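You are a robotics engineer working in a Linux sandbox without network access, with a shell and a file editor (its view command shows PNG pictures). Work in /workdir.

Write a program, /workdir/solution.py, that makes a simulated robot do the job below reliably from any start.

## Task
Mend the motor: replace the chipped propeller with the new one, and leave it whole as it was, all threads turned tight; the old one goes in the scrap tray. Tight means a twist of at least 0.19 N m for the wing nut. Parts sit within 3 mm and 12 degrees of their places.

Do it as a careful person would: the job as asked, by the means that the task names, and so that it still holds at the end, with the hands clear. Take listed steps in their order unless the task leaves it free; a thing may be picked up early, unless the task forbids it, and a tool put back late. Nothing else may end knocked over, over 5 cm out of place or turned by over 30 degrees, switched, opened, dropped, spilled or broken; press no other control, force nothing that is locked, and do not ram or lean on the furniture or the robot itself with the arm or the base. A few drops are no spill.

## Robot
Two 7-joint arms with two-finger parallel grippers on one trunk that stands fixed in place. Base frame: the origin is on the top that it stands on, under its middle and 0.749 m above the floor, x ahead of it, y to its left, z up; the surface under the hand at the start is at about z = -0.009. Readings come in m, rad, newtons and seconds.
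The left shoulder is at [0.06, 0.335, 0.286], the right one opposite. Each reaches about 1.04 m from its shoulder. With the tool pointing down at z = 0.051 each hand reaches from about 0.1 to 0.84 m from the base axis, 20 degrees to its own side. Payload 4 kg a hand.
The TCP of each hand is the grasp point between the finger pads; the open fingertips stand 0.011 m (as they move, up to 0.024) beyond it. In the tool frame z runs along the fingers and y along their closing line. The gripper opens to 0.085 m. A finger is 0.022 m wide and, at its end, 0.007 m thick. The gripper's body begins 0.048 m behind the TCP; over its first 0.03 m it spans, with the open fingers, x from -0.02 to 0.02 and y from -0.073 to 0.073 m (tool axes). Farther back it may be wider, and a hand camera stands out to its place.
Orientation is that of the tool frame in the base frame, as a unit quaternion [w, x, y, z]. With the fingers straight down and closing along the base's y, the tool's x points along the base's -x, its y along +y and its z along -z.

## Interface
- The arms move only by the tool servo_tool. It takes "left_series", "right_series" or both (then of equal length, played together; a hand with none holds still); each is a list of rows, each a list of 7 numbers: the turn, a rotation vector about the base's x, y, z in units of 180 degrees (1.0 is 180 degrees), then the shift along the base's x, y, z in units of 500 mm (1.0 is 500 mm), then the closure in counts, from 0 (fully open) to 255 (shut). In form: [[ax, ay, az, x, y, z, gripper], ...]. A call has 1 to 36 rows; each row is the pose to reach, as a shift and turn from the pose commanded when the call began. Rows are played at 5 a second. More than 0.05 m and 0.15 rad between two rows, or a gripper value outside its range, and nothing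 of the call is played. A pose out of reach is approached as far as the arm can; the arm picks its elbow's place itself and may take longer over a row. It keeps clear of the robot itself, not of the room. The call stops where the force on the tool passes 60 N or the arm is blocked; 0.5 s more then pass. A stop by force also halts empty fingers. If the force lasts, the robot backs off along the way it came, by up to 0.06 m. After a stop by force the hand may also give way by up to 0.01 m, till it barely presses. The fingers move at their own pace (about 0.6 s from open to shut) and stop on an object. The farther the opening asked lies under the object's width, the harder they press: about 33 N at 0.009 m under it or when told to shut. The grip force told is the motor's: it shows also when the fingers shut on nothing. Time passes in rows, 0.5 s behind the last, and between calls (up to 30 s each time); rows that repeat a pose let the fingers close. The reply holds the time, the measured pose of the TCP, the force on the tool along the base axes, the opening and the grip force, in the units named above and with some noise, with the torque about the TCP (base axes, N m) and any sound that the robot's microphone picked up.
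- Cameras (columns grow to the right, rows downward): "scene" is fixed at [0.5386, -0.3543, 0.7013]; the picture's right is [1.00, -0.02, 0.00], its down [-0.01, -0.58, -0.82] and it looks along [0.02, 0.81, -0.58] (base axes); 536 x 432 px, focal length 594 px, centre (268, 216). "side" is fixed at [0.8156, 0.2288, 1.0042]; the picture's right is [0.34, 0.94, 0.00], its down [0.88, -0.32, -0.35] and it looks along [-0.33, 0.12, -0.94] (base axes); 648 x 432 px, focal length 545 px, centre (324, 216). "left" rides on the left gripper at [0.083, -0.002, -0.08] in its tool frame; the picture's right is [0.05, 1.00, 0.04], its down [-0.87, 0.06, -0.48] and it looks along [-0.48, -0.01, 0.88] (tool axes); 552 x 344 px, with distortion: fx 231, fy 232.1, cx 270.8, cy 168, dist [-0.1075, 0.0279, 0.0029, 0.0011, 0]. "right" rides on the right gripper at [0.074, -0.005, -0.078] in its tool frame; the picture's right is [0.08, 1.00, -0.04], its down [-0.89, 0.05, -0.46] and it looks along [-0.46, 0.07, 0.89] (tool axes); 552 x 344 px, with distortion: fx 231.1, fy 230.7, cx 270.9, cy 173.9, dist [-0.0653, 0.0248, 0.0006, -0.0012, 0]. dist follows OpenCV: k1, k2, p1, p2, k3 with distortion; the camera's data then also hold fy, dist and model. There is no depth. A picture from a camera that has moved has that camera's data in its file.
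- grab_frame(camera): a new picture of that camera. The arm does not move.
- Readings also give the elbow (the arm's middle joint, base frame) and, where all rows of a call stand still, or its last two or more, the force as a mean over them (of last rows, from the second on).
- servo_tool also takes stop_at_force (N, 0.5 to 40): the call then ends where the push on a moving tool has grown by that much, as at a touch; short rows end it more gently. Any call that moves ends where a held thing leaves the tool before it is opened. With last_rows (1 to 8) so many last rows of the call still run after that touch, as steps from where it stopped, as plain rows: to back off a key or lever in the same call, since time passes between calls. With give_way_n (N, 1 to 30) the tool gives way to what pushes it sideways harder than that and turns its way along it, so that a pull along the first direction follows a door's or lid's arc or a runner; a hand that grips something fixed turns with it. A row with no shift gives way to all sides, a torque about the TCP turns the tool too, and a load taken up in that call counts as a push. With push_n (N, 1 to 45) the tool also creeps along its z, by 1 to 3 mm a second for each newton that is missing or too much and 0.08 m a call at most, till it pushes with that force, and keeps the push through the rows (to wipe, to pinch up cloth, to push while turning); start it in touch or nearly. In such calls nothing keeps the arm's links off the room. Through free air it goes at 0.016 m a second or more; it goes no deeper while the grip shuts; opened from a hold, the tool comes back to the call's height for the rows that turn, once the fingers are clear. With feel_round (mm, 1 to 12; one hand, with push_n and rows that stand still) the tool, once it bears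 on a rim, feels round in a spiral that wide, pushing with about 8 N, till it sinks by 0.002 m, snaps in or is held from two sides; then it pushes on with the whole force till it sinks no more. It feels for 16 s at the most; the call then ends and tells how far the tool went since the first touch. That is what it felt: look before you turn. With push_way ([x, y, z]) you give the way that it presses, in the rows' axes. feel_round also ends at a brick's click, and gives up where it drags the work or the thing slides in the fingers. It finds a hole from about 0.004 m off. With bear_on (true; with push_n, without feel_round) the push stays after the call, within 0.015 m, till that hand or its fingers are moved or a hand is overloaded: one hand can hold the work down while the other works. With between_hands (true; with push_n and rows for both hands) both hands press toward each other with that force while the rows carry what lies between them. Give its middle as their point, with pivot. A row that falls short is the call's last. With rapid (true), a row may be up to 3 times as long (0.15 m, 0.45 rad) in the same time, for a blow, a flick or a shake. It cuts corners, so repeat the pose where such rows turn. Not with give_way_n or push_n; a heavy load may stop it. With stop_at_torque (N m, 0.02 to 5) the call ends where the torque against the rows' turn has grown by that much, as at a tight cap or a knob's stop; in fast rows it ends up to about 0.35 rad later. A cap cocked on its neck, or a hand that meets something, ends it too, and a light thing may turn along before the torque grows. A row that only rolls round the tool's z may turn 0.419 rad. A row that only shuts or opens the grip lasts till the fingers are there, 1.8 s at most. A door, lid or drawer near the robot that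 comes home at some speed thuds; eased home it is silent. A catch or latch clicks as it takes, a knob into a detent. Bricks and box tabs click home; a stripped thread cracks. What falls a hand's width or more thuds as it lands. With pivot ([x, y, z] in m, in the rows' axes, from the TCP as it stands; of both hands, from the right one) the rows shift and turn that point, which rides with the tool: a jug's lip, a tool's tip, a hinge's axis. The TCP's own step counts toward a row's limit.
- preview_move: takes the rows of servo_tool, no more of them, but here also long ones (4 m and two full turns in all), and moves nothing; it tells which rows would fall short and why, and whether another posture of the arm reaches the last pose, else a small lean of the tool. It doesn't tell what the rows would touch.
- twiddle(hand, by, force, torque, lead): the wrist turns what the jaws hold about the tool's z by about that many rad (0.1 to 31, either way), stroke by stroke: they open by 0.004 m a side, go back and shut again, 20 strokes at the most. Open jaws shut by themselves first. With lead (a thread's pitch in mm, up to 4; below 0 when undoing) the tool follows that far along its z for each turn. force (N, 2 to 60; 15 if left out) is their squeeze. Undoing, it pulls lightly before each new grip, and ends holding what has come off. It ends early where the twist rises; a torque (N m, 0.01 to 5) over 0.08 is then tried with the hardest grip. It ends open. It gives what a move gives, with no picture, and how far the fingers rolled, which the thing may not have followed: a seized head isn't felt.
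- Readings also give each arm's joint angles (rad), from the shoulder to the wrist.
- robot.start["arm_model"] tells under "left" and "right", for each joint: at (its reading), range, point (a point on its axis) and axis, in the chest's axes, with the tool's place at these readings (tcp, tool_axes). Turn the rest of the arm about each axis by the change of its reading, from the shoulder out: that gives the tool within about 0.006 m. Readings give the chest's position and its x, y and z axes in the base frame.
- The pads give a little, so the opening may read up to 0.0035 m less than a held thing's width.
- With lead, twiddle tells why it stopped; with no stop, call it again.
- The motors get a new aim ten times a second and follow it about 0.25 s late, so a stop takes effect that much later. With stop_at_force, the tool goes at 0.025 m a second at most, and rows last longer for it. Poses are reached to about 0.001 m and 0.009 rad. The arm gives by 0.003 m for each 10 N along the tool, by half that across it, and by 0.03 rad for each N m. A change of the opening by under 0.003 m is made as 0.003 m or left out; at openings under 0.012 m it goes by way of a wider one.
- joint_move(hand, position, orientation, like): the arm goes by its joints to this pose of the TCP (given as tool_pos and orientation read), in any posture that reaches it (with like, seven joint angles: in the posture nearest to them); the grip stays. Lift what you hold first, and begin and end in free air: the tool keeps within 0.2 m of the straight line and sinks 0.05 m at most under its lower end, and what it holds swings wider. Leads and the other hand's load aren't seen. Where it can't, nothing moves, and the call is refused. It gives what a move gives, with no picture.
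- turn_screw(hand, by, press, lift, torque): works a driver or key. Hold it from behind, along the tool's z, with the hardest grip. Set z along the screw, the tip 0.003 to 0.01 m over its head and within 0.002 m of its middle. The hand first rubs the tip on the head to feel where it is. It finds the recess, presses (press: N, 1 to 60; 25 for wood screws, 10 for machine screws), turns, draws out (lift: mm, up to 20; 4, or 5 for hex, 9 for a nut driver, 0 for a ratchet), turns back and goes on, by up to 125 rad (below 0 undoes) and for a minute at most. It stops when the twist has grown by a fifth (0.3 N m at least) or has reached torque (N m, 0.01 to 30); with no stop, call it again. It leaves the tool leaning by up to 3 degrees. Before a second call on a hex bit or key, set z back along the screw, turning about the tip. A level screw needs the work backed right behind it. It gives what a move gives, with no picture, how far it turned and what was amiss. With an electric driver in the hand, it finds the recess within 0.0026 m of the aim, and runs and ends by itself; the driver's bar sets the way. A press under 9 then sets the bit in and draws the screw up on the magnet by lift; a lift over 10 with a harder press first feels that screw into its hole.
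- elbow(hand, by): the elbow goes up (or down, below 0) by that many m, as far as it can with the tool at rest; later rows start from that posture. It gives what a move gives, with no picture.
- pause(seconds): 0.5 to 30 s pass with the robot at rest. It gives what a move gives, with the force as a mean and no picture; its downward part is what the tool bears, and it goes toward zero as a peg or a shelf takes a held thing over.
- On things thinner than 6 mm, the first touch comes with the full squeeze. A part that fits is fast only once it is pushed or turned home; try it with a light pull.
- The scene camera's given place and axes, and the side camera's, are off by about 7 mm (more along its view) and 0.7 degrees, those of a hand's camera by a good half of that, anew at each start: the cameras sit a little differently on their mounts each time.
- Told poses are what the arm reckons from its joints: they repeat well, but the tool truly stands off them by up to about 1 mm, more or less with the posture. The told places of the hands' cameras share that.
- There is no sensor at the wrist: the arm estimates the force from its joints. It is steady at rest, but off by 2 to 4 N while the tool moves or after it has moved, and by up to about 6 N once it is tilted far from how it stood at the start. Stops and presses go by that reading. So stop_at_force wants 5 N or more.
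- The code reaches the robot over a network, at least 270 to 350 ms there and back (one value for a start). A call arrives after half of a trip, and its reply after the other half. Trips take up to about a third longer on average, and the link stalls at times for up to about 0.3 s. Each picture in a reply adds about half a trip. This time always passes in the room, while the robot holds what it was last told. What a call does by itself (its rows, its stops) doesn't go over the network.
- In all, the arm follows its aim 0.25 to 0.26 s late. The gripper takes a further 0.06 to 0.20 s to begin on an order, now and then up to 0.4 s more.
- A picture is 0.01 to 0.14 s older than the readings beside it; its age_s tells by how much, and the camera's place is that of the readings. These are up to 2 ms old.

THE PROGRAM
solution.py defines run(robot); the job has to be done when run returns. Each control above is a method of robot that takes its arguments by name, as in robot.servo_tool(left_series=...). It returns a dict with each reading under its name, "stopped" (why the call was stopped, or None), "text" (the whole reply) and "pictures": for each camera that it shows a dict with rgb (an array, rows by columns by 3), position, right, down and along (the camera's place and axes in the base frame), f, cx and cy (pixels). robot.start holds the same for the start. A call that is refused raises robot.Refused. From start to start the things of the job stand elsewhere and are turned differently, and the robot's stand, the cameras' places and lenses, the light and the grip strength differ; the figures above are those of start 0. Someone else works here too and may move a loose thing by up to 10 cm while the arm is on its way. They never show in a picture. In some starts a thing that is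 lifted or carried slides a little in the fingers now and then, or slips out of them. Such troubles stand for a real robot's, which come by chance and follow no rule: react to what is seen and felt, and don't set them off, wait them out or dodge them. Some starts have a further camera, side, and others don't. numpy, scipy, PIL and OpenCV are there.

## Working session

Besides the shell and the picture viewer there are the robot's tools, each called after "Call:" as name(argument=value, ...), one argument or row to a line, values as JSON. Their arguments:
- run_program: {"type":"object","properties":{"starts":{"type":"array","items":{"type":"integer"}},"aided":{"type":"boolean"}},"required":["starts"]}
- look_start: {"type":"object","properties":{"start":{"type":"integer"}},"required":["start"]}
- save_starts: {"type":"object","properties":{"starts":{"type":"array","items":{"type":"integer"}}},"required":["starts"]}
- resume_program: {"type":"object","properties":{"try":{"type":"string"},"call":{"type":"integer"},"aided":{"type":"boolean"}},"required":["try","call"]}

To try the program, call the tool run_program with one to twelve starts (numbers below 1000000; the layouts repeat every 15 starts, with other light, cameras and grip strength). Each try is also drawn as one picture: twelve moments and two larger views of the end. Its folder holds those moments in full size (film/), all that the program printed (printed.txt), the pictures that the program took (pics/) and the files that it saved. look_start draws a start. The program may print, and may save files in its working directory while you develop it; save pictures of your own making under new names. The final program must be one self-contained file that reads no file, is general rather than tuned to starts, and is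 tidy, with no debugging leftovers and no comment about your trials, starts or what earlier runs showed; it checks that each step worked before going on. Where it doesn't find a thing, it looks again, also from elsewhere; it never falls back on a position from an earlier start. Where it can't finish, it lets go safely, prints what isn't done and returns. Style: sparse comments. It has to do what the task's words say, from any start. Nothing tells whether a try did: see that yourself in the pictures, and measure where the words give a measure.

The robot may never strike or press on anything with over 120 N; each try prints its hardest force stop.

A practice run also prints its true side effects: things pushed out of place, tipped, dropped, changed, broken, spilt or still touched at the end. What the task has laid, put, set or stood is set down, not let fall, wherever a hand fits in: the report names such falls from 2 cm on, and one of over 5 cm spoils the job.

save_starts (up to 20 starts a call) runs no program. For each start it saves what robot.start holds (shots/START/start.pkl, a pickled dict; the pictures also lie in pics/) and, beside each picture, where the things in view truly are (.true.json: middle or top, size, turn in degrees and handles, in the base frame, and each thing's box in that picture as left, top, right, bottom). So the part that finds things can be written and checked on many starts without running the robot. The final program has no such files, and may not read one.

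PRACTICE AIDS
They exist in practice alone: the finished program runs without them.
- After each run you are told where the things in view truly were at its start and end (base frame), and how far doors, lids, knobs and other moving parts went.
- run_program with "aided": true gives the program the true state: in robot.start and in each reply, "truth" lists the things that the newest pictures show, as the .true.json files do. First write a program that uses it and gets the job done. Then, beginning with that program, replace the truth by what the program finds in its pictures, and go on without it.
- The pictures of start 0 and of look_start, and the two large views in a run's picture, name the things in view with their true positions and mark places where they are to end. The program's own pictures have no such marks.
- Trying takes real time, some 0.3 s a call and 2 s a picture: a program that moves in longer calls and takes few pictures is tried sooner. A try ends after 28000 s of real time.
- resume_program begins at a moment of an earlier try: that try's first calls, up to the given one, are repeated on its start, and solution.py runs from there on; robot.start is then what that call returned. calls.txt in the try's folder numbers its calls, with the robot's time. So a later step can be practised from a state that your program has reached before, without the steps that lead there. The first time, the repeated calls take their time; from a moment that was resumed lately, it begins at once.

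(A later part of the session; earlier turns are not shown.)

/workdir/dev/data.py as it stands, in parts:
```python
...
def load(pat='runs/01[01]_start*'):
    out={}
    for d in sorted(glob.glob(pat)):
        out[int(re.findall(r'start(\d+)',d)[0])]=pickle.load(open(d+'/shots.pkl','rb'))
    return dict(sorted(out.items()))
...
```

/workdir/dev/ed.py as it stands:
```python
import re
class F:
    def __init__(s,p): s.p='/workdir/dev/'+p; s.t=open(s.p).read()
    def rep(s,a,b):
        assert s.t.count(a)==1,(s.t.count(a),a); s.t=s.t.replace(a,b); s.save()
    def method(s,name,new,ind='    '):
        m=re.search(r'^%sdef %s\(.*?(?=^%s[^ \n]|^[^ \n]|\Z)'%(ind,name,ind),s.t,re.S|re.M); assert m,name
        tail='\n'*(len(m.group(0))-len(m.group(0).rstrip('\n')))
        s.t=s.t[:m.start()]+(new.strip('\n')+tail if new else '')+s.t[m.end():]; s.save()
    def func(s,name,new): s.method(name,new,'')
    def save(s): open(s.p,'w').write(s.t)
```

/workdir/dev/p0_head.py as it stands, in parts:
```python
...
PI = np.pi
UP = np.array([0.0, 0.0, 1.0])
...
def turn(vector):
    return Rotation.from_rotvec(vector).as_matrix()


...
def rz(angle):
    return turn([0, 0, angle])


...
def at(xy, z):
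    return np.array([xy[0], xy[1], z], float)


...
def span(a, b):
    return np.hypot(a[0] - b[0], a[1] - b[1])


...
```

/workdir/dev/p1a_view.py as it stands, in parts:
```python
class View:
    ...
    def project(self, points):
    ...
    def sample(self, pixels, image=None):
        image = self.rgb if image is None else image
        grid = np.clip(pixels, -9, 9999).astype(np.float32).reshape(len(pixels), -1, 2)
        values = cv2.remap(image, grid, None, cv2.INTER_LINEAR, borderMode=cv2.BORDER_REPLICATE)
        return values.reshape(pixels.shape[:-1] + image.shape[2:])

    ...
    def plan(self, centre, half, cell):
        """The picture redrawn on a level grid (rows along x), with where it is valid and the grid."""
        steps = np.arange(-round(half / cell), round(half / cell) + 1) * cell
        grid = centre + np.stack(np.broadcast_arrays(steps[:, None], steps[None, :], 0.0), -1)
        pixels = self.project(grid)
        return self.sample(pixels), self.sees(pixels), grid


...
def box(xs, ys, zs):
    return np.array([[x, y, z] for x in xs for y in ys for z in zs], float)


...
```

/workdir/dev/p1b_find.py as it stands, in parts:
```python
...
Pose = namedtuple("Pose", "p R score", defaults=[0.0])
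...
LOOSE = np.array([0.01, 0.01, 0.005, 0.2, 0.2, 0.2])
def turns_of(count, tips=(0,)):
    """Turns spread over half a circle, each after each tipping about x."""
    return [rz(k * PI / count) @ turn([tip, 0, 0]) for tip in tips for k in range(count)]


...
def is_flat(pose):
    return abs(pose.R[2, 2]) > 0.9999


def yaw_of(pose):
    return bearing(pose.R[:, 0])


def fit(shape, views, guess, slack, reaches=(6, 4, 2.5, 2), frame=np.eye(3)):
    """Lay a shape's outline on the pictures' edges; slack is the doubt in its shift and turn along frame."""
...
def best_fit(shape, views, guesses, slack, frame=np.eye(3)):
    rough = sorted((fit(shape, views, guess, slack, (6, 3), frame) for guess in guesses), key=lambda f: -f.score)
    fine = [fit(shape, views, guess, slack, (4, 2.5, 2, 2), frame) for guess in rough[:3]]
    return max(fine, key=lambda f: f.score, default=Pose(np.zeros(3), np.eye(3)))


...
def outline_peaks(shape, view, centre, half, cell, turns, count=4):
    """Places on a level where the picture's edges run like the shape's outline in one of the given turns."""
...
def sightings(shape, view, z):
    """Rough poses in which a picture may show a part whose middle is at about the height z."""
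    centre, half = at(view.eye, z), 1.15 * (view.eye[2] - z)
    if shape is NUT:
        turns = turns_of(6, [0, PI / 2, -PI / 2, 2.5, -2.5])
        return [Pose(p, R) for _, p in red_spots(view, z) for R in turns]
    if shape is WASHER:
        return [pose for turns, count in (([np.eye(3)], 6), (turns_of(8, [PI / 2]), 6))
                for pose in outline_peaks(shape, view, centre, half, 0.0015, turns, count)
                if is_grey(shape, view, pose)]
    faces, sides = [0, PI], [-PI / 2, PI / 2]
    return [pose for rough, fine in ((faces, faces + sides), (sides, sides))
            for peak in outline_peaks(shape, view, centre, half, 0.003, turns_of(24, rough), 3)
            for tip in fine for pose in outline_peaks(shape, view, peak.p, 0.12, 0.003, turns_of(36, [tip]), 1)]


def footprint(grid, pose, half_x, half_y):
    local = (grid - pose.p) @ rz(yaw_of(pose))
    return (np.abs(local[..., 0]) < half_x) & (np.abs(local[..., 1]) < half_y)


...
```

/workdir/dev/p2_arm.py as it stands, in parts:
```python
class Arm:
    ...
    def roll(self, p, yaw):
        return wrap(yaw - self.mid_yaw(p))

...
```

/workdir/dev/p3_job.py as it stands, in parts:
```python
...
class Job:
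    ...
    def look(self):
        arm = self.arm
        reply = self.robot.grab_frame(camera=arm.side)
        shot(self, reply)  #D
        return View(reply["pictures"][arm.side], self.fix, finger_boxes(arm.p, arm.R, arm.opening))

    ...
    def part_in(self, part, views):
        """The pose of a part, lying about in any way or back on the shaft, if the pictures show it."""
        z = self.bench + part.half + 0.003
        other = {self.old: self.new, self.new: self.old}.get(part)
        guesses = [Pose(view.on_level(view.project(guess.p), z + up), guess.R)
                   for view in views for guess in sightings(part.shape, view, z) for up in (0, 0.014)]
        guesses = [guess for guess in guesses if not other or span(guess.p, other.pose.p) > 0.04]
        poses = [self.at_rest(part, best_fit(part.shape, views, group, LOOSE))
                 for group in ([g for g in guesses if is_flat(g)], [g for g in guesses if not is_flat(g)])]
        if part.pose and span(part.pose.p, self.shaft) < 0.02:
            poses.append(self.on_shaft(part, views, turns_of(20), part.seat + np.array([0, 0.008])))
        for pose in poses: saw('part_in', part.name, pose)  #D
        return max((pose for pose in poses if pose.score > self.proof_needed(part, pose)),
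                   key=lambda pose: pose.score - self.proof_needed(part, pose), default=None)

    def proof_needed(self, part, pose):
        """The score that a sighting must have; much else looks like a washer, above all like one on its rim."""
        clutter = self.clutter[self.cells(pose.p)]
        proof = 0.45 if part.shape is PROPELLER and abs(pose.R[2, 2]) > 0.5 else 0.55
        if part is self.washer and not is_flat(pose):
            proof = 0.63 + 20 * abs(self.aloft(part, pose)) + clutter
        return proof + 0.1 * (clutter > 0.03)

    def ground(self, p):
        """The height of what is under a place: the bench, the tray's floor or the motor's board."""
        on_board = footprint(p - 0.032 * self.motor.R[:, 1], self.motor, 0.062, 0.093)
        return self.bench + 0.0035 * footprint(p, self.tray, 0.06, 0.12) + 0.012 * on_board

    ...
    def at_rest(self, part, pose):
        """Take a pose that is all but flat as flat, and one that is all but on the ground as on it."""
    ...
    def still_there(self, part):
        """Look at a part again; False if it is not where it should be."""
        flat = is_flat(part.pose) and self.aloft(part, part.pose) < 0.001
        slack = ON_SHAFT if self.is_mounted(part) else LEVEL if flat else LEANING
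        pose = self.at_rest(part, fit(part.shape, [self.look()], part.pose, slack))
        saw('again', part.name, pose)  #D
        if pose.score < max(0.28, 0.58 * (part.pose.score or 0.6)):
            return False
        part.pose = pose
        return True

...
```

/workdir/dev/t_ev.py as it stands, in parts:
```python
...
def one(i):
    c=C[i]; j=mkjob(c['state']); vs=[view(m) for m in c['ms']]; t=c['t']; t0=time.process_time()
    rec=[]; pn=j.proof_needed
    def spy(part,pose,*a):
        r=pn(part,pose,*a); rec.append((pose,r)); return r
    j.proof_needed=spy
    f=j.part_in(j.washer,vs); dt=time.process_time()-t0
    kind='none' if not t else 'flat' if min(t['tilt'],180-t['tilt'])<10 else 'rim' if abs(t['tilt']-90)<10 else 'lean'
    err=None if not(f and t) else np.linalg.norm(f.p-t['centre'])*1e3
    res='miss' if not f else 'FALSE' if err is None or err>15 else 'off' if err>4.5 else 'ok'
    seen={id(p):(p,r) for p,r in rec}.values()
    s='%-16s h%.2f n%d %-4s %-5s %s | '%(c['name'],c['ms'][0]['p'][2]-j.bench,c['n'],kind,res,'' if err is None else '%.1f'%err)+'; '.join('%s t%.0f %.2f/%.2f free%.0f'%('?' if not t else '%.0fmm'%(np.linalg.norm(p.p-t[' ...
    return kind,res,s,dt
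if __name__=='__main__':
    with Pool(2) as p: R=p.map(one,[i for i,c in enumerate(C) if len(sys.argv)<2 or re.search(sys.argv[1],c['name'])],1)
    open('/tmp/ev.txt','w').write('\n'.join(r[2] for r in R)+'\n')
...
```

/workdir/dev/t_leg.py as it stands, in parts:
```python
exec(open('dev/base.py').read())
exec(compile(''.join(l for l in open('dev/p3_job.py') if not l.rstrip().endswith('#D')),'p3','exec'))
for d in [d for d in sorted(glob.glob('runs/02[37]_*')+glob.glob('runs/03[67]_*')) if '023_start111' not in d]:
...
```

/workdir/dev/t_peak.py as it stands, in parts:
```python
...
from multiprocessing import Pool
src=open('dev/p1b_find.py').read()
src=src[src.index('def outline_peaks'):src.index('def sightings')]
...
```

```bash
cd /workdir/dev && python -c "
import pickle,numpy as np
R=pickle.load(open('/tmp/bar.pkl','rb')); print(len(R))
for n,k,o in sorted(R,key=lambda r:-r[2][1,2])[:45]: print(n,k,'f%.2f clutter %.3f at'%(o[1,2],o[1,3]),o[1,5:].round(3))
print('lean/flat at true place:',sorted([round(float(o[1,0]),2) for n,k,o in R if k!='rim'])[-12:])
"
```

```text
209
063_421#59 lean f0.40 clutter 0.046 at [-0.684  0.16 ]
063_421#70 lean f0.34 clutter 0.046 at [-0.683  0.16 ]
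063_421#76 lean f0.31 clutter 0.054 at [-0.678  0.169]
063_424#56 flat f0.27 clutter -0.141 at [ 0.231 -0.089]
063_421#33 lean f0.22 clutter -0.127 at [ 0.255 -0.027]
095_511#30 flat f0.19 clutter -0.055 at [-0.675 -0.152]
095_517#49 rim f0.18 clutter 0.132 at [-0.67   0.157]
063_427#23 flat f0.18 clutter -0.086 at [0.238 0.084]
091_478#44 flat f0.17 clutter -0.150 at [ 0.229 -0.055]
081_443#55 flat f0.16 clutter 0.095 at [-0.678  0.159]
095_514#42 rim f0.15 clutter -0.138 at [ 0.237 -0.101]
063_432#49 lean f0.14 clutter -0.089 at [0.155 0.092]
063_423#43 rim f0.14 clutter -0.163 at [ 0.211 -0.08 ]
063_431#72 rim f0.14 clutter -0.127 at [-0.679  0.165]
081_443#36 flat f0.14 clutter -0.028 at [0.002 0.126]
094_1035#9 rim f0.13 clutter -0.127 at [0.244 0.034]
094_1035#3 rim f0.13 clutter -0.091 at [ 0.268 -0.095]
095_514#48 rim f0.13 clutter -0.135 at [ 0.238 -0.102]
063_432#43 lean f0.12 clutter -0.103 at [0.2   0.122]
063_431#62 rim f0.12 clutter -0.021 at [0.034 0.129]
095_514#31 flat f0.12 clutter -0.131 at [ 0.24 -0.1 ]
065_424#5 flat f0.12 clutter -0.147 at [ 0.124 -0.095]
094_1035#0 rim f0.11 clutter -0.096 at [ 0.264 -0.095]
095_510#26 flat f0.11 clutter -0.113 at [ 0.262 -0.093]
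063_421#37 lean f0.11 clutter -0.028 at [0.001 0.121]
081_437#25 flat f0.11 clutter -0.132 at [0.2   0.102]
095_512#45 rim f0.11 clutter -0.092 at [0.17  0.113]
095_514#25 flat f0.11 clutter -0.135 at [ 0.239 -0.103]
063_426#19 lean f0.10 clutter -0.025 at [0.001 0.126]
067_426#43 flat f0.10 clutter -0.160 at [ 0.004 -0.046]
063_421#65 lean f0.10 clutter 0.071 at [-0.564  0.088]
075_427#29 flat f0.10 clutter -0.142 at [-0.01   0.003]
063_424#46 flat f0.10 clutter -0.100 at [0.108 0.048]
085_451#58 flat f0.10 clutter -0.157 at [-0.009 -0.009]
095_515#26 flat f0.10 clutter -0.070 at [ 0.253 -0.091]
065_424#30 flat f0.09 clutter -0.107 at [0.109 0.044]
063_427#32 flat f0.09 clutter -0.116 at [0.143 0.04 ]
081_440#59 flat f0.09 clutter -0.054 at [0.232 0.048]
063_431#66 rim f0.09 clutter -0.057 at [0.142 0.11 ]
063_431#59 rim f0.09 clutter -0.074 at [0.138 0.093]
077_426#32 flat f0.09 clutter -0.020 at [0.004 0.13 ]
063_426#36 flat f0.09 clutter -0.025 at [0.003 0.124]
068_427#41 flat f0.09 clutter -0.116 at [0.144 0.035]
095_510#46 rim f0.08 clutter -0.104 at [-0.111  0.047]
095_514#51 rim f0.08 clutter -0.063 at [0.218 0.098]
lean/flat at true place: [0.08, 0.08, 0.08, 0.08, 0.09, 0.09, 0.1, 0.11, 0.11, 0.12, 0.12, 0.12]
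```

```bash
cd /workdir/dev && cp p1b_find.py p1b_find.bak7 && cp p3_job.py p3_job.bak7 && cp /tmp/ev.txt /tmp/ev0.txt && grep " lean ok" /tmp/ev0.txt | cut -c1-150; grep -n "def still_there" -A12 p3_job.py; cat > _e.py <<'E'
from ed import F
f=F('p1b_find.py')
f.func('is_grey','''
def is_grey(rgb):
    return np.ptp(rgb, axis=-1) < 0.42 * (rgb.max(-1) + 12)


def upright_washer(views, centre, half, cell=0.0015):
    """Where most pictures show a short grey bar on a warmer ground: a washer on its rim, whose faces mirror."""
    def moved(plan, offsets):
        return [np.roll(plan, -k, (0, 1)) for k in np.round(offsets[:, :2] / cell).astype(int)]

    bar = box((-0.006, 0, 0.006), (0,), (0,))
    border = np.vstack([box((-0.008, 0, 0.008), (-0.009, 0.009), (0,)), box((-0.019, 0.019), (-0.004, 0.004), (0,))])
    yaws, contrasts = np.arange(18) * PI / 18, []
    for view in views:
        image, valid, grid = view.plan(centre + 0.011 * UP, half, cell)
        image = cv2.GaussianBlur(image, (0, 0), 1)
        tint = np.log(image + 12) @ np.float32([-0.42, -0.42, 1])
        inner, outer = np.where(valid & is_grey(image), tint, -9), np.where(valid, tint, 9)
        contrasts.append([np.min(moved(inner, bar @ R.T), 0) - np.max(moved(outer, border @ R.T), 0)
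                          for R in map(rz, yaws)])
    contrast = np.median(contrasts, 0)
    peak = np.unravel_index(np.argmax(contrast), contrast.shape)
    near = np.linalg.norm(grid - grid[peak[1:]], axis=2) < 0.012
    weights = np.maximum(contrast[:, near] - 0.3 * contrast[peak], 1e-9)
    p, yaw = np.average(grid[near], 0, weights.sum(0)), np.angle(weights.sum(1) @ np.exp(2j * yaws)) / 2
    return Pose(at(p, centre[2]), rz(yaw) @ turn([PI / 2, 0, 0]), 0.7 * np.tanh(contrast[peak] / 0.09))
''')
f.rep('''        return [pose for turns, count in (([np.eye(3)], 6), (turns_of(8, [PI / 2]), 6))
                for pose in outline_peaks(shape, view, centre, half, 0.0015, turns, count)
                if is_grey(shape, view, pose)]
''','''        return [pose for turns in ([np.eye(3)], turns_of(4, [-0.9, 0.9]))
                for pose in outline_peaks(shape, view, centre, half, 0.0015, turns, 6)
                if is_grey(np.median(view.sample(view.project(pose.p + 0.75 * shape.points @ pose.R.T)), 0))]
''')
f=F('p3_job.py')
f.rep('''        if part.pose and span(part.pose.p, self.shaft) < 0.02:
''','''        if part is self.washer:
            under = at(np.mean([view.eye for view in views], 0), self.bench + part.radius)
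            p, R, score = upright_washer(views, under, 0.3)
            poses.append(Pose(at(p, self.ground(p) + part.radius), R, score))
        if part.pose and span(part.pose.p, self.shaft) < 0.02:
''')
f.rep('''much else looks like a washer, above all like one on its rim."""''','''much else looks like a washer, above all like one that leans."""''')
f.rep("if part is self.washer and not is_flat(pose):","if part is self.washer and not is_flat(pose) and not is_upright(pose):")
f.rep('''        pose = self.at_rest(part, fit(part.shape, [self.look()], part.pose, slack))
''','''        if part is self.washer and is_upright(part.pose):
            pose = upright_washer([self.look()], part.pose.p, 0.03)
        else:
            pose = self.at_rest(part, fit(part.shape, [self.look()], part.pose, slack))
''')
F('p1b_find.py').rep('''def yaw_of(pose):''','''def is_upright(pose):
    return abs(pose.R[2, 2]) < 1e-4


def yaw_of(pose):''')
E
python _e.py && sed -i "s/'' if err is None else '%.1f'%err)/'' if err is None else '%.1f'%err+(' yaw %.0f'%np.degrees(wrap(yaw_of(f)-np.radians(t.get('yaw',-35)),PI)) if kind=='rim' else ''))/; s/if len(sys.argv)<2 or/if c['t'] and c['t']['centre'][2]>-0.1 if len(sys.argv)<2 or/" t_ev.py && time python t_ev.py; grep -v "flat ok " /tmp/ev.txt | cut -c1-170
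```

```text
063_420#29       h0.22 n3 lean ok    1.1 | 1mm t24 0.70/0.46 free14; 252mm t94 0.35/0.69 free-30
063_426#19       h0.22 n3 lean ok    0.3 | 0mm t15 0.79/0.56 free-32; 67mm t89 0.58/0.97 free-49
063_432#37       h0.22 n3 lean ok    1.7 | 2mm t40 0.60/0.45 free18; 396mm t135 0.44/0.72 free-14
063_432#43       h0.33 n3 lean ok    3.8 | 4mm t15 0.62/0.59 free18; 98mm t105 0.55/0.85 free-11
063_432#52       h0.33 n3 lean ok    3.2 | 3mm t40 0.64/0.44 free14; 46mm t77 0.58/0.52 free-22
063_432#57       h0.22 n3 lean ok    2.1 | 2mm t37 0.67/0.45 free18; 278mm t77 0.45/0.63 free-36
063_432#62       h0.22 n3 lean ok    2.1 | 2mm t38 0.67/0.45 free18; 85mm t100 0.44/0.87 free-14
067_426#5        h0.22 n3 lean ok    3.6 | 4mm t0 0.76/0.55 free-32; 52mm t92 0.41/0.51 free-60
067_426#10       h0.22 n3 lean ok    3.5 | 3mm t0 0.78/0.55 free-30; 52mm t96 0.46/0.51 free-60
067_426#15       h0.22 n3 lean ok    1.1 | 1mm t15 0.76/0.56 free-32; 52mm t94 0.45/0.51 free-60
075_427#14       h0.22 n3 lean ok    1.2 | 1mm t38 0.72/0.56 free5; 113mm t95 0.47/1.10 free-25
076_425#13       h0.22 n3 lean ok    0.5 | 1mm t39 0.58/0.45 free10; 135mm t86 0.45/0.55 free64
076_425#18       h0.22 n3 lean ok    0.9 | 1mm t37 0.64/0.45 free10; 197mm t95 0.40/0.72 free-22
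076_425#23       h0.22 n3 lean ok    0.7 | 1mm t37 0.65/0.45 free10; 48mm t103 0.45/0.64 free-18
076_425#28       h0.22 n3 lean ok    0.5 | 1mm t39 0.65/0.45 free10; 81mm t100 0.43/0.92 free-5
077_426#6        h0.22 n3 lean ok    3.5 | 4mm t0 0.77/0.55 free-30; 48mm t90 0.42/0.52 free-70
077_426#11       h0.22 n3 lean ok    3.5 | 4mm t0 0.74/0.55 free-30; 51mm t94 0.45/0.51 free-64
080_425#13       h0.22 n3 lean ok    0.6 | 1mm t35 0.67/0.45 free10; 192mm t94 0.47/0.70 free-21
080_425#18       h0.22 n3 lean ok    0.6 | 1mm t37 0.68/0.45 free10; 45mm t102 0.45/0.66 free-18
080_425#23       h0.22 n3 lean ok    0.4 | 0mm t34 0.68/0.45 free10; 130mm t90 0.44/0.55 free64
419:    def still_there(self, part):
420-        """Look at a part again; False if it is not where it should be."""
421-        flat = is_flat(part.pose) and self.aloft(part, part.pose) < 0.001
422-        slack = ON_SHAFT if self.is_mounted(part) else LEVEL if flat else LEANING
423-        pose = self.at_rest(part, fit(part.shape, [self.look()], part.pose, slack))
424-        saw('again', part.name, pose)  #D
425-        if pose.score < max(0.28, 0.58 * (part.pose.score or 0.6)):
426-            return False
427-        part.pose = pose
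428-        return True
429-
430-    def follow(self, part, grip, R):
431-        """The hand's pose on a part after another look; one that was missed but had stayed is taken as hidden."""
[(('flat', 'miss'), 1), (('flat', 'off'), 1), (('flat', 'ok'), 206), (('lean', 'FALSE'), 6), (('lean', 'miss'), 14), (('lean', 'ok'), 20), (('rim', 'FALSE'), 2), (('rim', 'miss'), 9), (('rim', 'off'), 5), (('rim', 'ok'), 44)] 1.9474163273181826
063_420#29       h0.22 n3 lean ok    1.1 | 1mm t24 0.70/0.46 free14; 1mm t24 0.70/0.46 free14; 7mm t90 0.13/0.55 free11
063_421#21       h0.22 n3 lean miss   | 293mm t20 0.39/0.90 free-25; 189mm t59 0.46/0.76 free-14; 181mm t90 0.04/0.55 free-25
063_421#24       h0.33 n3 lean miss   | 414mm t39 0.62/0.88 free-148; 414mm t45 0.61/0.88 free-152; 119mm t90 0.23/0.55 free-60
063_421#27       h0.33 n3 lean FALSE 166.3 | 430mm t34 0.41/1.09 free-181; 166mm t57 0.48/0.40 free-25; 85mm t90 0.04/0.55 free-46
063_421#30       h0.33 n3 lean miss   | 495mm t0 0.49/0.65 free-115; 418mm t48 0.57/1.19 free-42; 96mm t90 0.31/0.55 free-60
063_421#33       h0.33 n3 lean FALSE 157.4 | 301mm t28 0.44/0.75 free-28; 645mm t69 0.53/0.77 free-38; 157mm t90 0.60/0.55 free-39
063_421#37       h0.33 n3 lean FALSE 102.4 | 633mm t0 0.49/0.65 free-346; 102mm t61 0.62/0.60 free-72; 154mm t90 0.55/0.55 free-40
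063_421#41       h0.22 n3 lean miss   | 294mm t0 0.37/0.55 free-25; 161mm t69 0.47/0.89 free-29; 128mm t90 0.08/0.55 free-29
063_421#44       h0.33 n3 lean FALSE 299.6 | 296mm t30 0.46/0.84 free-25; 298mm t20 0.39/0.78 free-28; 300mm t90 0.55/0.55 free-10
063_421#47       h0.33 n3 lean miss   | 414mm t0 0.46/0.65 free-39; 431mm t45 0.46/0.98 free-74; 120mm t90 0.21/0.55 free-49
063_421#51       h0.22 n3 lean miss   | 236mm t0 0.35/0.55 free-28; 252mm t66 0.49/1.11 free-21; 312mm t90 0.07/0.55 free-20
063_421#54       h0.33 n3 lean miss   | 296mm t32 0.50/0.89 free-25; 294mm t47 0.52/0.88 free-25; 121mm t90 0.17/0.55 free-64
063_421#59       h0.33 n3 lean miss   | 820mm t22 0.45/0.80 free-29; 816mm t47 0.47/0.66 free-25; 693mm t90 0.46/0.65 free-67
063_421#62       h0.33 n3 lean miss   | 91mm t25 0.40/0.71 free-78; 112mm t56 0.53/0.80 free-54; 181mm t90 0.08/0.55 free-43
063_421#65       h0.33 n3 lean miss   | 654mm t0 0.50/0.55 free-18; 658mm t80 0.55/0.88 free-14; 518mm t90 0.56/0.65 free-71
063_421#70       h0.33 n3 lean miss   | 814mm t18 0.47/0.74 free-25; 768mm t60 0.74/1.07 free-50; 619mm t90 0.32/0.55 free-5
063_421#73       h0.33 n3 lean miss   | 87mm t26 0.41/0.75 free-76; 389mm t62 0.49/0.81 free-11; 171mm t90 0.07/0.55 free-34
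063_421#76       h0.33 n3 lean FALSE 177.2 | 177mm t29 0.46/0.40 free-18; 748mm t56 0.60/0.83 free5; 523mm t90 0.40/0.65 free-60
063_423#43       h0.22 n3 rim  ok    2.7 yaw -3 | 153mm t0 0.37/0.65 free-74; 178mm t61 0.45/0.95 free-27; 3mm t90 0.70/0.55 free-43
063_423#46       h0.33 n3 rim  ok    2.5 yaw -0 | 311mm t44 0.44/0.62 free56; 144mm t59 0.48/1.03 free-74; 3mm t90 0.70/0.55 free-43
063_423#49       h0.33 n3 rim  ok    1.2 yaw 4 | 459mm t19 0.39/1.10 free-203; 378mm t48 0.64/0.77 free-22; 1mm t90 0.70/0.55 free-43
063_423#52       h0.33 n3 rim  ok    1.0 yaw -11 | 3mm t0 0.49/0.55 free-45; 186mm t56 0.46/0.88 free-25; 1mm t90 0.70/0.55 free-43
063_423#55       h0.33 n3 rim  off   5.0 yaw -8 | 168mm t28 0.36/0.70 free-60; 19mm t75 0.49/0.81 free-34; 5mm t90 0.70/0.55 free-40
063_426#19       h0.22 n3 lean ok    3.5 | 0mm t15 0.79/0.56 free-32; 3mm t0 0.79/0.55 free-30; 67mm t90 0.67/0.55 free-53
063_429#33       h0.22 n3 rim  ok    2.8 yaw -0 | 337mm t0 0.48/0.65 free-81; 213mm t61 0.54/0.69 free67; 3mm t90 0.69/0.55 free-11
063_429#36       h0.33 n3 rim  ok    2.9 yaw -4 | 458mm t30 0.60/0.91 free-182; 462mm t0 0.58/0.65 free-152; 3mm t90 0.69/0.55 free-11
063_429#39       h0.33 n3 rim  off   8.3 yaw 28 | 8mm t27 0.61/0.45 free-16; 17mm t47 0.59/0.63 free-25; 3mm t90 0.66/0.55 free-11
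063_431#50       h0.22 n3 rim  miss   | 234mm t22 0.31/0.84 free-25; 9mm t53 0.35/0.76 free-93; 112mm t90 0.37/0.55 free-25
063_431#53       h0.33 n3 rim  miss   | 213mm t18 0.49/1.26 free-35; 217mm t35 0.41/1.37 free-41; 107mm t90 0.45/0.55 free-27
063_431#56       h0.33 n3 rim  FALSE 98.8 yaw 42 | 219mm t0 0.43/0.65 free-40; 48mm t72 0.48/0.61 free-54; 99mm t90 0.59/0.55 free-32
063_431#59       h0.33 n3 rim  miss   | 92mm t21 0.42/0.54 free-46; 351mm t57 0.52/0.58 free-20; 105mm t90 0.29/0.55 free-38
063_431#62       h0.33 n3 rim  miss   | 303mm t0 0.42/0.55 free-40; 271mm t37 0.56/0.72 free-32; 308mm t90 0.21/0.55 free-39
063_431#66       h0.33 n3 rim  FALSE 35.7 yaw -53 | 232mm t20 0.48/0.75 free-29; 36mm t57 0.71/0.67 free-66; 96mm t90 0.26/0.55 free-38
063_431#69       h0.33 n3 rim  miss   | 43mm t0 0.41/0.55 free-60; 609mm t69 0.62/0.66 free-27; 502mm t90 0.19/0.55 free81
063_431#72       h0.33 n3 rim  miss   | 712mm t0 0.48/0.65 free-125; 825mm t47 0.65/0.82 free127; 764mm t90 0.13/0.55 free57
063_432#37       h0.22 n3 lean ok    1.7 | 2mm t40 0.60/0.45 free18; 4mm t74 0.49/0.58 free18; 7mm t90 0.19/0.55 free14
063_432#40       h0.33 n3 lean miss   | 9mm t33 0.45/0.63 free11; 536mm t44 0.63/1.11 free-135; 143mm t90 0.27/0.55 free-27
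063_432#43       h0.33 n3 lean ok    3.8 | 4mm t15 0.62/0.59 free18; 4mm t71 0.58/0.45 free18; 6mm t90 0.18/0.55 free14
063_432#46       h0.33 n3 lean miss   | 121mm t25 0.48/0.52 free-57; 353mm t53 0.58/1.02 free-35; 344mm t90 0.27/0.55 free5
063_432#49       h0.33 n3 lean FALSE 199.0 | 369mm t0 0.46/0.65 free-46; 124mm t68 0.59/0.64 free-60; 199mm t90 0.57/0.55 free-38
063_432#52       h0.33 n3 lean ok    3.2 | 3mm t40 0.64/0.44 free14; 7mm t52 0.55/0.57 free14; 6mm t90 0.25/0.55 free14
063_432#57       h0.22 n3 lean ok    2.1 | 2mm t37 0.67/0.45 free18; 2mm t57 0.54/0.45 free18; 7mm t90 0.20/0.55 free11
063_432#62       h0.22 n3 lean ok    2.1 | 2mm t38 0.67/0.45 free18; 2mm t41 0.62/0.45 free18; 7mm t90 0.20/0.55 free11
067_426#5        h0.22 n3 lean ok    3.6 | 4mm t0 0.76/0.55 free-32; 4mm t0 0.76/0.55 free-32; 66mm t90 0.61/0.55 free-53
067_426#10       h0.22 n3 lean ok    3.5 | 3mm t0 0.78/0.55 free-30; 3mm t0 0.78/0.55 free-30; 65mm t90 0.61/0.55 free-53
067_426#15       h0.22 n3 lean ok    3.5 | 1mm t15 0.76/0.56 free-32; 4mm t0 0.76/0.55 free-32; 67mm t90 0.58/0.55 free-53
070_429#10       h0.22 n3 rim  ok    3.1 yaw -3 | 337mm t0 0.41/0.65 free-81; 4mm t74 0.51/0.53 free-11; 3mm t90 0.69/0.55 free-7
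070_429#13       h0.33 n3 rim  ok    3.2 yaw -2 | 450mm t0 0.53/0.65 free-111; 461mm t43 0.58/0.99 free-147; 3mm t90 0.69/0.55 free-7
070_429#16       h0.33 n3 rim  off   12.0 yaw 29 | 12mm t38 0.62/0.45 free-21; 199mm t48 0.63/0.47 free52; 3mm t90 0.67/0.55 free-11
070_429#20       h0.22 n3 rim  ok    3.1 yaw -2 | 337mm t0 0.45/0.65 free-81; 213mm t58 0.54/0.67 free67; 3mm t90 0.69/0.55 free-7
070_429#23       h0.33 n3 rim  ok    3.0 yaw -2 | 463mm t0 0.63/0.65 free-146; 198mm t69 0.63/1.10 free-35; 3mm t90 0.69/0.55 free-11
070_429#27       h0.22 n3 rim  miss   | 325mm t27 0.38/0.82 free-25; 203mm t60 0.50/1.01 free-29; 374mm t90 0.29/0.55 free-14
070_429#30       h0.33 n3 rim  miss   | 321mm t0 0.40/0.55 free-21; 455mm t46 0.64/0.90 free-165; 375mm t90 0.22/0.55 free-14
070_429#33       h0.33 n3 rim  ok    3.1 yaw -0 | 334mm t15 0.44/0.80 free-78; 207mm t55 0.57/0.90 free-22; 3mm t90 0.68/0.55 free-7
070_429#38       h0.22 n3 rim  ok    2.9 yaw -3 | 203mm t38 0.38/0.47 free52; 207mm t76 0.48/0.48 free60; 3mm t90 0.69/0.55 free-7
070_429#41       h0.33 n3 rim  ok    2.9 yaw 1 | 340mm t19 0.41/0.82 free-38; 199mm t69 0.60/1.09 free-35; 3mm t90 0.67/0.55 free-11
075_427#14       h0.22 n3 lean ok    1.2 | 1mm t38 0.72/0.56 free5; 2mm t60 0.60/0.56 free5; 103mm t90 0.51/0.55 free-71
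076_425#13       h0.22 n3 lean ok    0.5 | 1mm t39 0.58/0.45 free10; 3mm t78 0.48/0.45 free10; 5mm t90 0.30/0.55 free5
076_425#18       h0.22 n3 lean ok    0.9 | 1mm t37 0.64/0.45 free10; 2mm t79 0.46/0.45 free10; 4mm t90 0.28/0.55 free5
076_425#23       h0.22 n3 lean ok    0.7 | 1mm t37 0.65/0.45 free10; 2mm t80 0.48/0.45 free10; 4mm t90 0.23/0.55 free5
076_425#28       h0.22 n3 lean ok    0.5 | 1mm t39 0.65/0.45 free10; 0mm t40 0.65/0.45 free10; 3mm t90 0.22/0.55 free10
077_426#6        h0.22 n3 lean ok    3.5 | 4mm t0 0.77/0.55 free-30; 4mm t0 0.77/0.55 free-30; 65mm t90 0.63/0.55 free-53
077_426#11       h0.22 n3 lean ok    3.5 | 4mm t0 0.74/0.55 free-30; 4mm t0 0.74/0.55 free-30; 65mm t90 0.64/0.55 free-53
080_425#13       h0.22 n3 lean ok    0.6 | 1mm t35 0.67/0.45 free10; 4mm t66 0.50/0.45 free10; 312mm t90 0.18/0.55 free10
080_425#18       h0.22 n3 lean ok    0.6 | 1mm t37 0.68/0.45 free10; 4mm t56 0.56/0.45 free10; 188mm t90 0.18/0.55 free-18
080_425#23       h0.22 n3 lean ok    0.4 | 0mm t34 0.68/0.45 free10; 3mm t53 0.54/0.45 free10; 187mm t90 0.18/0.55 free-18
083_1019#38      h0.22 n3 rim  ok    1.6 yaw 0 | 9mm t0 0.37/0.55 free74; 3mm t65 0.39/0.65 free71; 2mm t90 0.69/0.55 free74
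095_510#43       h0.22 n3 rim  ok    1.7 yaw 0 | 14mm t37 0.38/0.79 free56; 209mm t45 0.39/0.51 free-22; 2mm t90 0.68/0.55 free56
095_510#46       h0.22 n3 rim  ok    2.3 yaw 2 | 280mm t0 0.40/0.55 free-21; 12mm t56 0.37/0.77 free56; 2mm t90 0.69/0.55 free58
095_510#49       h0.33 n3 rim  ok    1.7 yaw 0 | 15mm t55 0.44/0.84 free51; 14mm t84 0.51/0.77 free47; 2mm t90 0.68/0.55 free56
095_510#52       h0.33 n3 rim  ok    2.2 yaw 7 | 8mm t47 0.46/0.67 free51; 3mm t85 0.61/0.62 free56; 2mm t90 0.68/0.55 free56
095_512#39       h0.22 n3 rim  ok    3.0 yaw 0 | 137mm t34 0.34/0.46 free-46; 4mm t72 0.42/0.54 free71; 3mm t90 0.70/0.55 free72
095_512#42       h0.22 n3 rim  ok    2.1 yaw 3 | 426mm t32 0.40/0.87 free-25; 235mm t60 0.43/1.02 free-61; 2mm t90 0.70/0.55 free66
095_512#45       h0.33 n3 rim  ok    3.1 yaw 0 | 13mm t57 0.41/0.75 free62; 248mm t47 0.53/0.60 free-22; 3mm t90 0.70/0.55 free72
095_512#48       h0.33 n3 rim  off   5.4 yaw -6 | 249mm t31 0.46/0.56 free-25; 13mm t70 0.61/0.83 free61; 5mm t90 0.70/0.55 free72
095_513#35       h0.33 n3 flat off   5.3 | 1mm t0 0.80/0.55 free62; 5mm t25 0.80/0.54 free62; 250mm t90 0.26/0.55 free-25
095_513#43       h0.22 n3 rim  ok    3.2 yaw 3 | 247mm t25 0.38/0.67 free-18; 235mm t48 0.49/0.49 free-14; 3mm t90 0.69/0.55 free62
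095_513#46       h0.22 n3 rim  ok    2.0 yaw 2 | 249mm t29 0.42/0.68 free-18; 239mm t55 0.56/0.48 free-16; 2mm t90 0.68/0.55 free62
095_513#49       h0.33 n3 rim  ok    2.7 yaw 3 | 249mm t20 0.40/0.79 free-57; 251mm t73 0.51/0.83 free-28; 3mm t90 0.67/0.55 free62
095_513#52       h0.33 n3 rim  ok    2.0 yaw 4 | 446mm t0 0.47/0.65 free-65; 530mm t48 0.72/1.06 free-148; 2mm t90 0.66/0.55 free62
095_514#42       h0.22 n3 rim  ok    1.5 yaw -8 | 85mm t24 0.29/0.83 free21; 231mm t75 0.31/0.81 free-29; 2mm t90 0.69/0.55 free18
095_514#45       h0.22 n3 rim  miss   | 156mm t28 0.41/0.88 free-43; 169mm t43 0.35/0.78 free-46; 114mm t90 0.03/0.55 free-21
095_514#48       h0.33 n3 rim  ok    1.9 yaw -7 | 218mm t0 0.38/0.55 free-50; 151mm t78 0.47/0.54 free-28; 2mm t90 0.69/0.55 free18
095_514#51       h0.33 n3 rim  ok    1.3 yaw -2 | 486mm t0 0.46/0.65 free-49; 190mm t65 0.63/0.95 free-32; 1mm t90 0.70/0.55 free18
095_517#43       h0.22 n3 rim  ok    1.9 yaw 1 | 232mm t15 0.38/0.67 free-28; 6mm t76 0.53/0.57 free59; 2mm t90 0.69/0.55 free63
095_517#46       h0.22 n3 rim  ok    2.2 yaw -0 | 8mm t0 0.37/0.55 free63; 208mm t37 0.50/1.15 free-22; 2mm t90 0.69/0.55 free63
095_517#49       h0.33 n3 rim  ok    1.9 yaw 1 | 499mm t0 0.48/0.65 free-131; 206mm t43 0.62/1.24 free-21; 2mm t90 0.69/0.55 free63
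095_517#52       h0.33 n3 rim  ok    2.2 yaw 8 | 210mm t38 0.48/0.87 free-56; 249mm t51 0.63/0.57 free-46; 2mm t90 0.68/0.55 free63
095_518#32       h0.33 n3 flat miss   | 2mm t23 0.58/0.64 free63; 3mm t35 0.55/0.66 free63; 251mm t90 0.09/0.55 free-39
095_518#40       h0.22 n3 rim  ok    3.2 yaw -2 | 255mm t0 0.39/0.55 free-32; 254mm t51 0.44/0.76 free-34; 3mm t90 0.69/0.55 free70
095_518#43       h0.22 n3 rim  ok    3.3 yaw 0 | 206mm t23 0.31/0.69 free-65; 14mm t61 0.41/0.84 free65; 3mm t90 0.68/0.55 free70
095_518#46       h0.33 n3 rim  ok    2.9 yaw -1 | 9mm t0 0.36/0.55 free65; 16mm t66 0.47/0.88 free65; 3mm t90 0.69/0.55 free70
095_518#49       h0.33 n3 rim  ok    3.6 yaw 1 | 511mm t16 0.38/1.02 free-115; 290mm t72 0.63/0.86 free-35; 4mm t90 0.67/0.55 free70
095_520#43       h0.22 n3 rim  ok    2.2 yaw -1 | 253mm t40 0.36/0.62 free-21; 2mm t70 0.43/0.55 free63; 2mm t90 0.64/0.55 free67
095_520#46       h0.22 n3 rim  ok    3.4 yaw 3 | 3mm t24 0.46/0.55 free68; 4mm t70 0.54/0.67 free63; 3mm t90 0.64/0.55 free68
095_520#49       h0.33 n3 rim  ok    2.4 yaw 1 | 1mm t44 0.51/0.55 free63; 2mm t89 0.75/0.55 free67; 3mm t90 0.63/0.55 free68
095_520#52       h0.33 n3 rim  ok    2.5 yaw -2 | 1mm t35 0.44/0.55 free67; 4mm t92 0.66/0.66 free67; 2mm t90 0.63/0.55 free68
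094_1035#0       h0.22 n3 rim  ok    2.9 yaw -0 | 241mm t16 0.35/0.70 free-5; 268mm t82 0.61/0.96 free-39; 3mm t90 0.70/0.55 free64
094_1035#3       h0.33 n3 rim  ok    3.4 yaw 1 | 6mm t47 0.44/0.54 free57; 220mm t50 0.51/0.58 free-21; 3mm t90 0.70/0.55 free64
094_1035#6       h0.33 n3 rim  ok    2.2 yaw -5 | 366mm t28 0.51/0.84 free-28; 8mm t57 0.49/0.64 free57; 2mm t90 0.66/0.55 free60
094_1035#9       h0.33 n3 rim  ok    1.7 yaw 7 | 362mm t37 0.54/0.99 free-25; 209mm t62 0.56/0.53 free-35; 2mm t90 0.69/0.55 free60
094_1035#12      h0.33 n3 rim  off   5.6 yaw -10 | 243mm t31 0.46/0.94 free-39; 8mm t60 0.54/0.72 free60; 6mm t90 0.68/0.55 free67
real	5m9.084s
user	9m49.929s
sys	0m18.094s
```

```bash
cd /workdir/dev && cat > _e.py <<'E'
from ed import F
f=F('p1b_find.py')
f.rep('''        return [pose for turns in ([np.eye(3)], turns_of(4, [-0.9, 0.9]))
                for pose in outline_peaks(shape, view, centre, half, 0.0015, turns, 6)
''','''        return [pose for pose in outline_peaks(shape, view, centre, half, 0.0015, [np.eye(3)], 6)
''')
f=F('p3_job.py')
f.rep('''        poses = [self.at_rest(part, best_fit(part.shape, views, group, LOOSE))
''','''        if not other:
            guesses += [guess for view in views for guess in sightings(part.shape, view, z + 0.09)
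                        if footprint(guess.p, self.motor, 0.1, 0.035)]
        poses = [self.at_rest(part, best_fit(part.shape, views, group, LOOSE))
''')
E
python _e.py;  time python t_ev.py; grep -v " ok " /tmp/ev.txt | cut -c1-170; grep 063_421 /tmp/ev.txt | cut -c1-100; ls ../runs/063_start421/state*; grep -n "STATE\|DROPPED" ../runs/063_start421/log.txt | cut -c1-80
```

```text
[(('flat', 'miss'), 1), (('flat', 'ok'), 207), (('lean', 'FALSE'), 3), (('lean', 'miss'), 7), (('lean', 'ok'), 30), (('rim', 'FALSE'), 1), (('rim', 'miss'), 10), (('rim', 'off'), 5), (('rim', 'ok'), 44)] 0.9452213945097404
063_421#27       h0.33 n3 lean miss   | 2mm t0 0.44/0.55 free-47; 490mm t0 0.00/0.65 free-67; 85mm t90 0.04/0.55 free-46
063_421#30       h0.33 n3 lean miss   | 2mm t15 0.67/1.91 free-47; 490mm t0 0.00/0.65 free-67; 96mm t90 0.31/0.55 free-60
063_421#33       h0.33 n3 lean FALSE 157.4 | 1mm t17 0.63/1.91 free-47; 490mm t0 0.00/0.65 free-67; 157mm t90 0.60/0.55 free-39
063_421#59       h0.33 n3 lean miss   | 820mm t22 0.45/0.80 free-29; 490mm t0 0.00/0.65 free-67; 693mm t90 0.46/0.65 free-67
063_421#65       h0.33 n3 lean miss   | 654mm t0 0.50/0.55 free-18; 490mm t0 0.00/0.65 free-67; 518mm t90 0.56/0.65 free-71
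063_421#70       h0.33 n3 lean miss   | 814mm t18 0.47/0.74 free-25; 490mm t0 0.00/0.65 free-67; 619mm t90 0.32/0.55 free-5
063_421#76       h0.33 n3 lean FALSE 177.2 | 177mm t29 0.46/0.40 free-18; 490mm t0 0.00/0.65 free-67; 523mm t90 0.40/0.65 free-60
063_423#55       h0.33 n3 rim  off   5.0 yaw -8 | 168mm t28 0.36/0.70 free-60; 782mm t0 0.00/0.65 free-56; 5mm t90 0.70/0.55 free-40
063_429#39       h0.33 n3 rim  off   8.3 yaw 28 | 8mm t27 0.61/0.45 free-16; 648mm t0 0.00/0.65 free-68; 3mm t90 0.66/0.55 free-11
063_431#50       h0.22 n3 rim  miss   | 234mm t22 0.31/0.84 free-25; 478mm t0 0.00/0.65 free-60; 112mm t90 0.37/0.55 free-25
063_431#53       h0.33 n3 rim  miss   | 213mm t18 0.49/1.26 free-35; 478mm t0 0.00/0.65 free-60; 107mm t90 0.45/0.55 free-27
063_431#56       h0.33 n3 rim  FALSE 98.8 yaw 42 | 219mm t0 0.43/0.65 free-40; 478mm t0 0.00/0.65 free-60; 99mm t90 0.59/0.55 free-32
063_431#59       h0.33 n3 rim  miss   | 92mm t21 0.42/0.54 free-46; 478mm t0 0.00/0.65 free-60; 105mm t90 0.29/0.55 free-38
063_431#62       h0.33 n3 rim  miss   | 303mm t0 0.42/0.55 free-40; 478mm t0 0.00/0.65 free-60; 308mm t90 0.21/0.55 free-39
063_431#66       h0.33 n3 rim  miss   | 232mm t20 0.48/0.75 free-29; 478mm t0 0.00/0.65 free-60; 96mm t90 0.26/0.55 free-38
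063_431#69       h0.33 n3 rim  miss   | 43mm t0 0.41/0.55 free-60; 478mm t0 0.00/0.65 free-60; 502mm t90 0.19/0.55 free81
063_431#72       h0.33 n3 rim  miss   | 712mm t0 0.48/0.65 free-125; 478mm t0 0.00/0.65 free-60; 764mm t90 0.13/0.55 free57
063_432#40       h0.33 n3 lean miss   | 9mm t33 0.45/0.63 free11; 652mm t0 0.00/0.65 free-133; 143mm t90 0.27/0.55 free-27
063_432#46       h0.33 n3 lean miss   | 121mm t25 0.48/0.52 free-57; 652mm t0 0.00/0.65 free-133; 344mm t90 0.27/0.55 free5
063_432#49       h0.33 n3 lean FALSE 199.0 | 369mm t0 0.46/0.65 free-46; 652mm t0 0.00/0.65 free-133; 199mm t90 0.57/0.55 free-38
070_429#16       h0.33 n3 rim  off   12.0 yaw 29 | 12mm t38 0.62/0.45 free-21; 648mm t0 0.00/0.65 free-68; 3mm t90 0.67/0.55 free-11
070_429#27       h0.22 n3 rim  miss   | 325mm t27 0.38/0.82 free-25; 648mm t0 0.00/0.65 free-68; 374mm t90 0.29/0.55 free-14
070_429#30       h0.33 n3 rim  miss   | 82mm t0 0.41/0.55 free-53; 648mm t0 0.00/0.65 free-68; 375mm t90 0.22/0.55 free-14
095_512#48       h0.33 n3 rim  off   5.4 yaw -6 | 249mm t31 0.46/0.56 free-25; 646mm t0 0.00/0.65 free-87; 5mm t90 0.70/0.55 free72
095_514#45       h0.22 n3 rim  miss   | 156mm t28 0.41/0.88 free-43; 486mm t0 0.00/0.65 free-120; 114mm t90 0.03/0.55 free-21
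095_518#32       h0.33 n3 flat miss   | 2mm t23 0.58/0.64 free63; 652mm t0 0.00/0.65 free-171; 251mm t90 0.09/0.55 free-39
094_1035#12      h0.33 n3 rim  off   5.6 yaw -10 | 243mm t31 0.46/0.94 free-39; 682mm t0 0.00/0.65 free-60; 6mm t90 0.68/0.55 free67
063_421#21       h0.22 n3 lean ok    0.7 | 1mm t0 0.63/0.55 free-47; 490mm t0 0.00/0.65 free-67; 181
063_421#24       h0.33 n3 lean ok    2.1 | 2mm t0 0.60/0.55 free-47; 490mm t0 0.00/0.65 free-67; 119
063_421#27       h0.33 n3 lean miss   | 2mm t0 0.44/0.55 free-47; 490mm t0 0.00/0.65 free-67; 85mm t
063_421#30       h0.33 n3 lean miss   | 2mm t15 0.67/1.91 free-47; 490mm t0 0.00/0.65 free-67; 96mm 
063_421#33       h0.33 n3 lean FALSE 157.4 | 1mm t17 0.63/1.91 free-47; 490mm t0 0.00/0.65 free-67; 
063_421#37       h0.33 n3 lean ok    2.3 | 2mm t0 0.64/0.55 free-47; 490mm t0 0.00/0.65 free-67; 154
063_421#41       h0.22 n3 lean ok    0.6 | 1mm t0 0.61/0.55 free-47; 490mm t0 0.00/0.65 free-67; 128
063_421#44       h0.33 n3 lean ok    1.5 | 1mm t0 0.62/0.55 free-47; 490mm t0 0.00/0.65 free-67; 300
063_421#47       h0.33 n3 lean ok    2.8 | 3mm t0 0.61/0.55 free-47; 490mm t0 0.00/0.65 free-67; 120
063_421#51       h0.22 n3 lean ok    0.6 | 1mm t0 0.68/0.55 free-47; 490mm t0 0.00/0.65 free-67; 312
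063_421#54       h0.33 n3 lean ok    1.0 | 1mm t0 0.67/0.55 free-47; 490mm t0 0.00/0.65 free-67; 121
063_421#59       h0.33 n3 lean miss   | 820mm t22 0.45/0.80 free-29; 490mm t0 0.00/0.65 free-67; 693
063_421#62       h0.33 n3 lean ok    0.6 | 1mm t0 0.71/0.55 free-47; 490mm t0 0.00/0.65 free-67; 181
063_421#65       h0.33 n3 lean miss   | 654mm t0 0.50/0.55 free-18; 490mm t0 0.00/0.65 free-67; 518m
063_421#70       h0.33 n3 lean miss   | 814mm t18 0.47/0.74 free-25; 490mm t0 0.00/0.65 free-67; 619
063_421#73       h0.33 n3 lean ok    1.3 | 1mm t0 0.70/0.55 free-47; 490mm t0 0.00/0.65 free-67; 171
063_421#76       h0.33 n3 lean FALSE 177.2 | 177mm t29 0.46/0.40 free-18; 490mm t0 0.00/0.65 free-67
../runs/063_start421/state_drop223.pkl
../runs/063_start421/state_drop321.pkl
../runs/063_start421/state_drop359.pkl
../runs/063_start421/state_drop424.pkl
../runs/063_start421/state_park_wing_nut.pkl
../runs/063_start421/state_put_washer.pkl
../runs/063_start421/state_put_wing_nut.pkl
14:STATE park_wing nut t=51.2 [ 0.182  0.346  0.166  1.92  -0.075  0.883 -0.705]
88:STATE put_washer t=203.7 [ 0.702  0.449  0.382  1.765 -0.197  0.965  0.291]
97:   DROPPED t=222.5 p [0.4082 0.2589 0.1743] err [-0.1  0.3 -0.2] yaw 168.3 ro
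98:STATE drop223 t=223.9 [ 0.609  0.302  0.515  2.014 -0.188  0.874  0.213]
112:STATE drop321 t=321.3 [-0.038  0.398 -0.607  2.19   0.435  1.269  0.056]
119:STATE drop359 t=359.2 [-0.138  0.274 -0.201  2.028  0.12   0.819 -0.887]
129:STATE drop424 t=424.2 [ 0.876  0.74  -0.131  1.47   0.351  1.6   -2.833]
169:STATE put_wing nut t=602.5 [-0.504 -0.086 -2.62   1.73  -0.042  1.337  1.676
real	2m31.926s
user	4m47.806s
sys	0m10.440s
```

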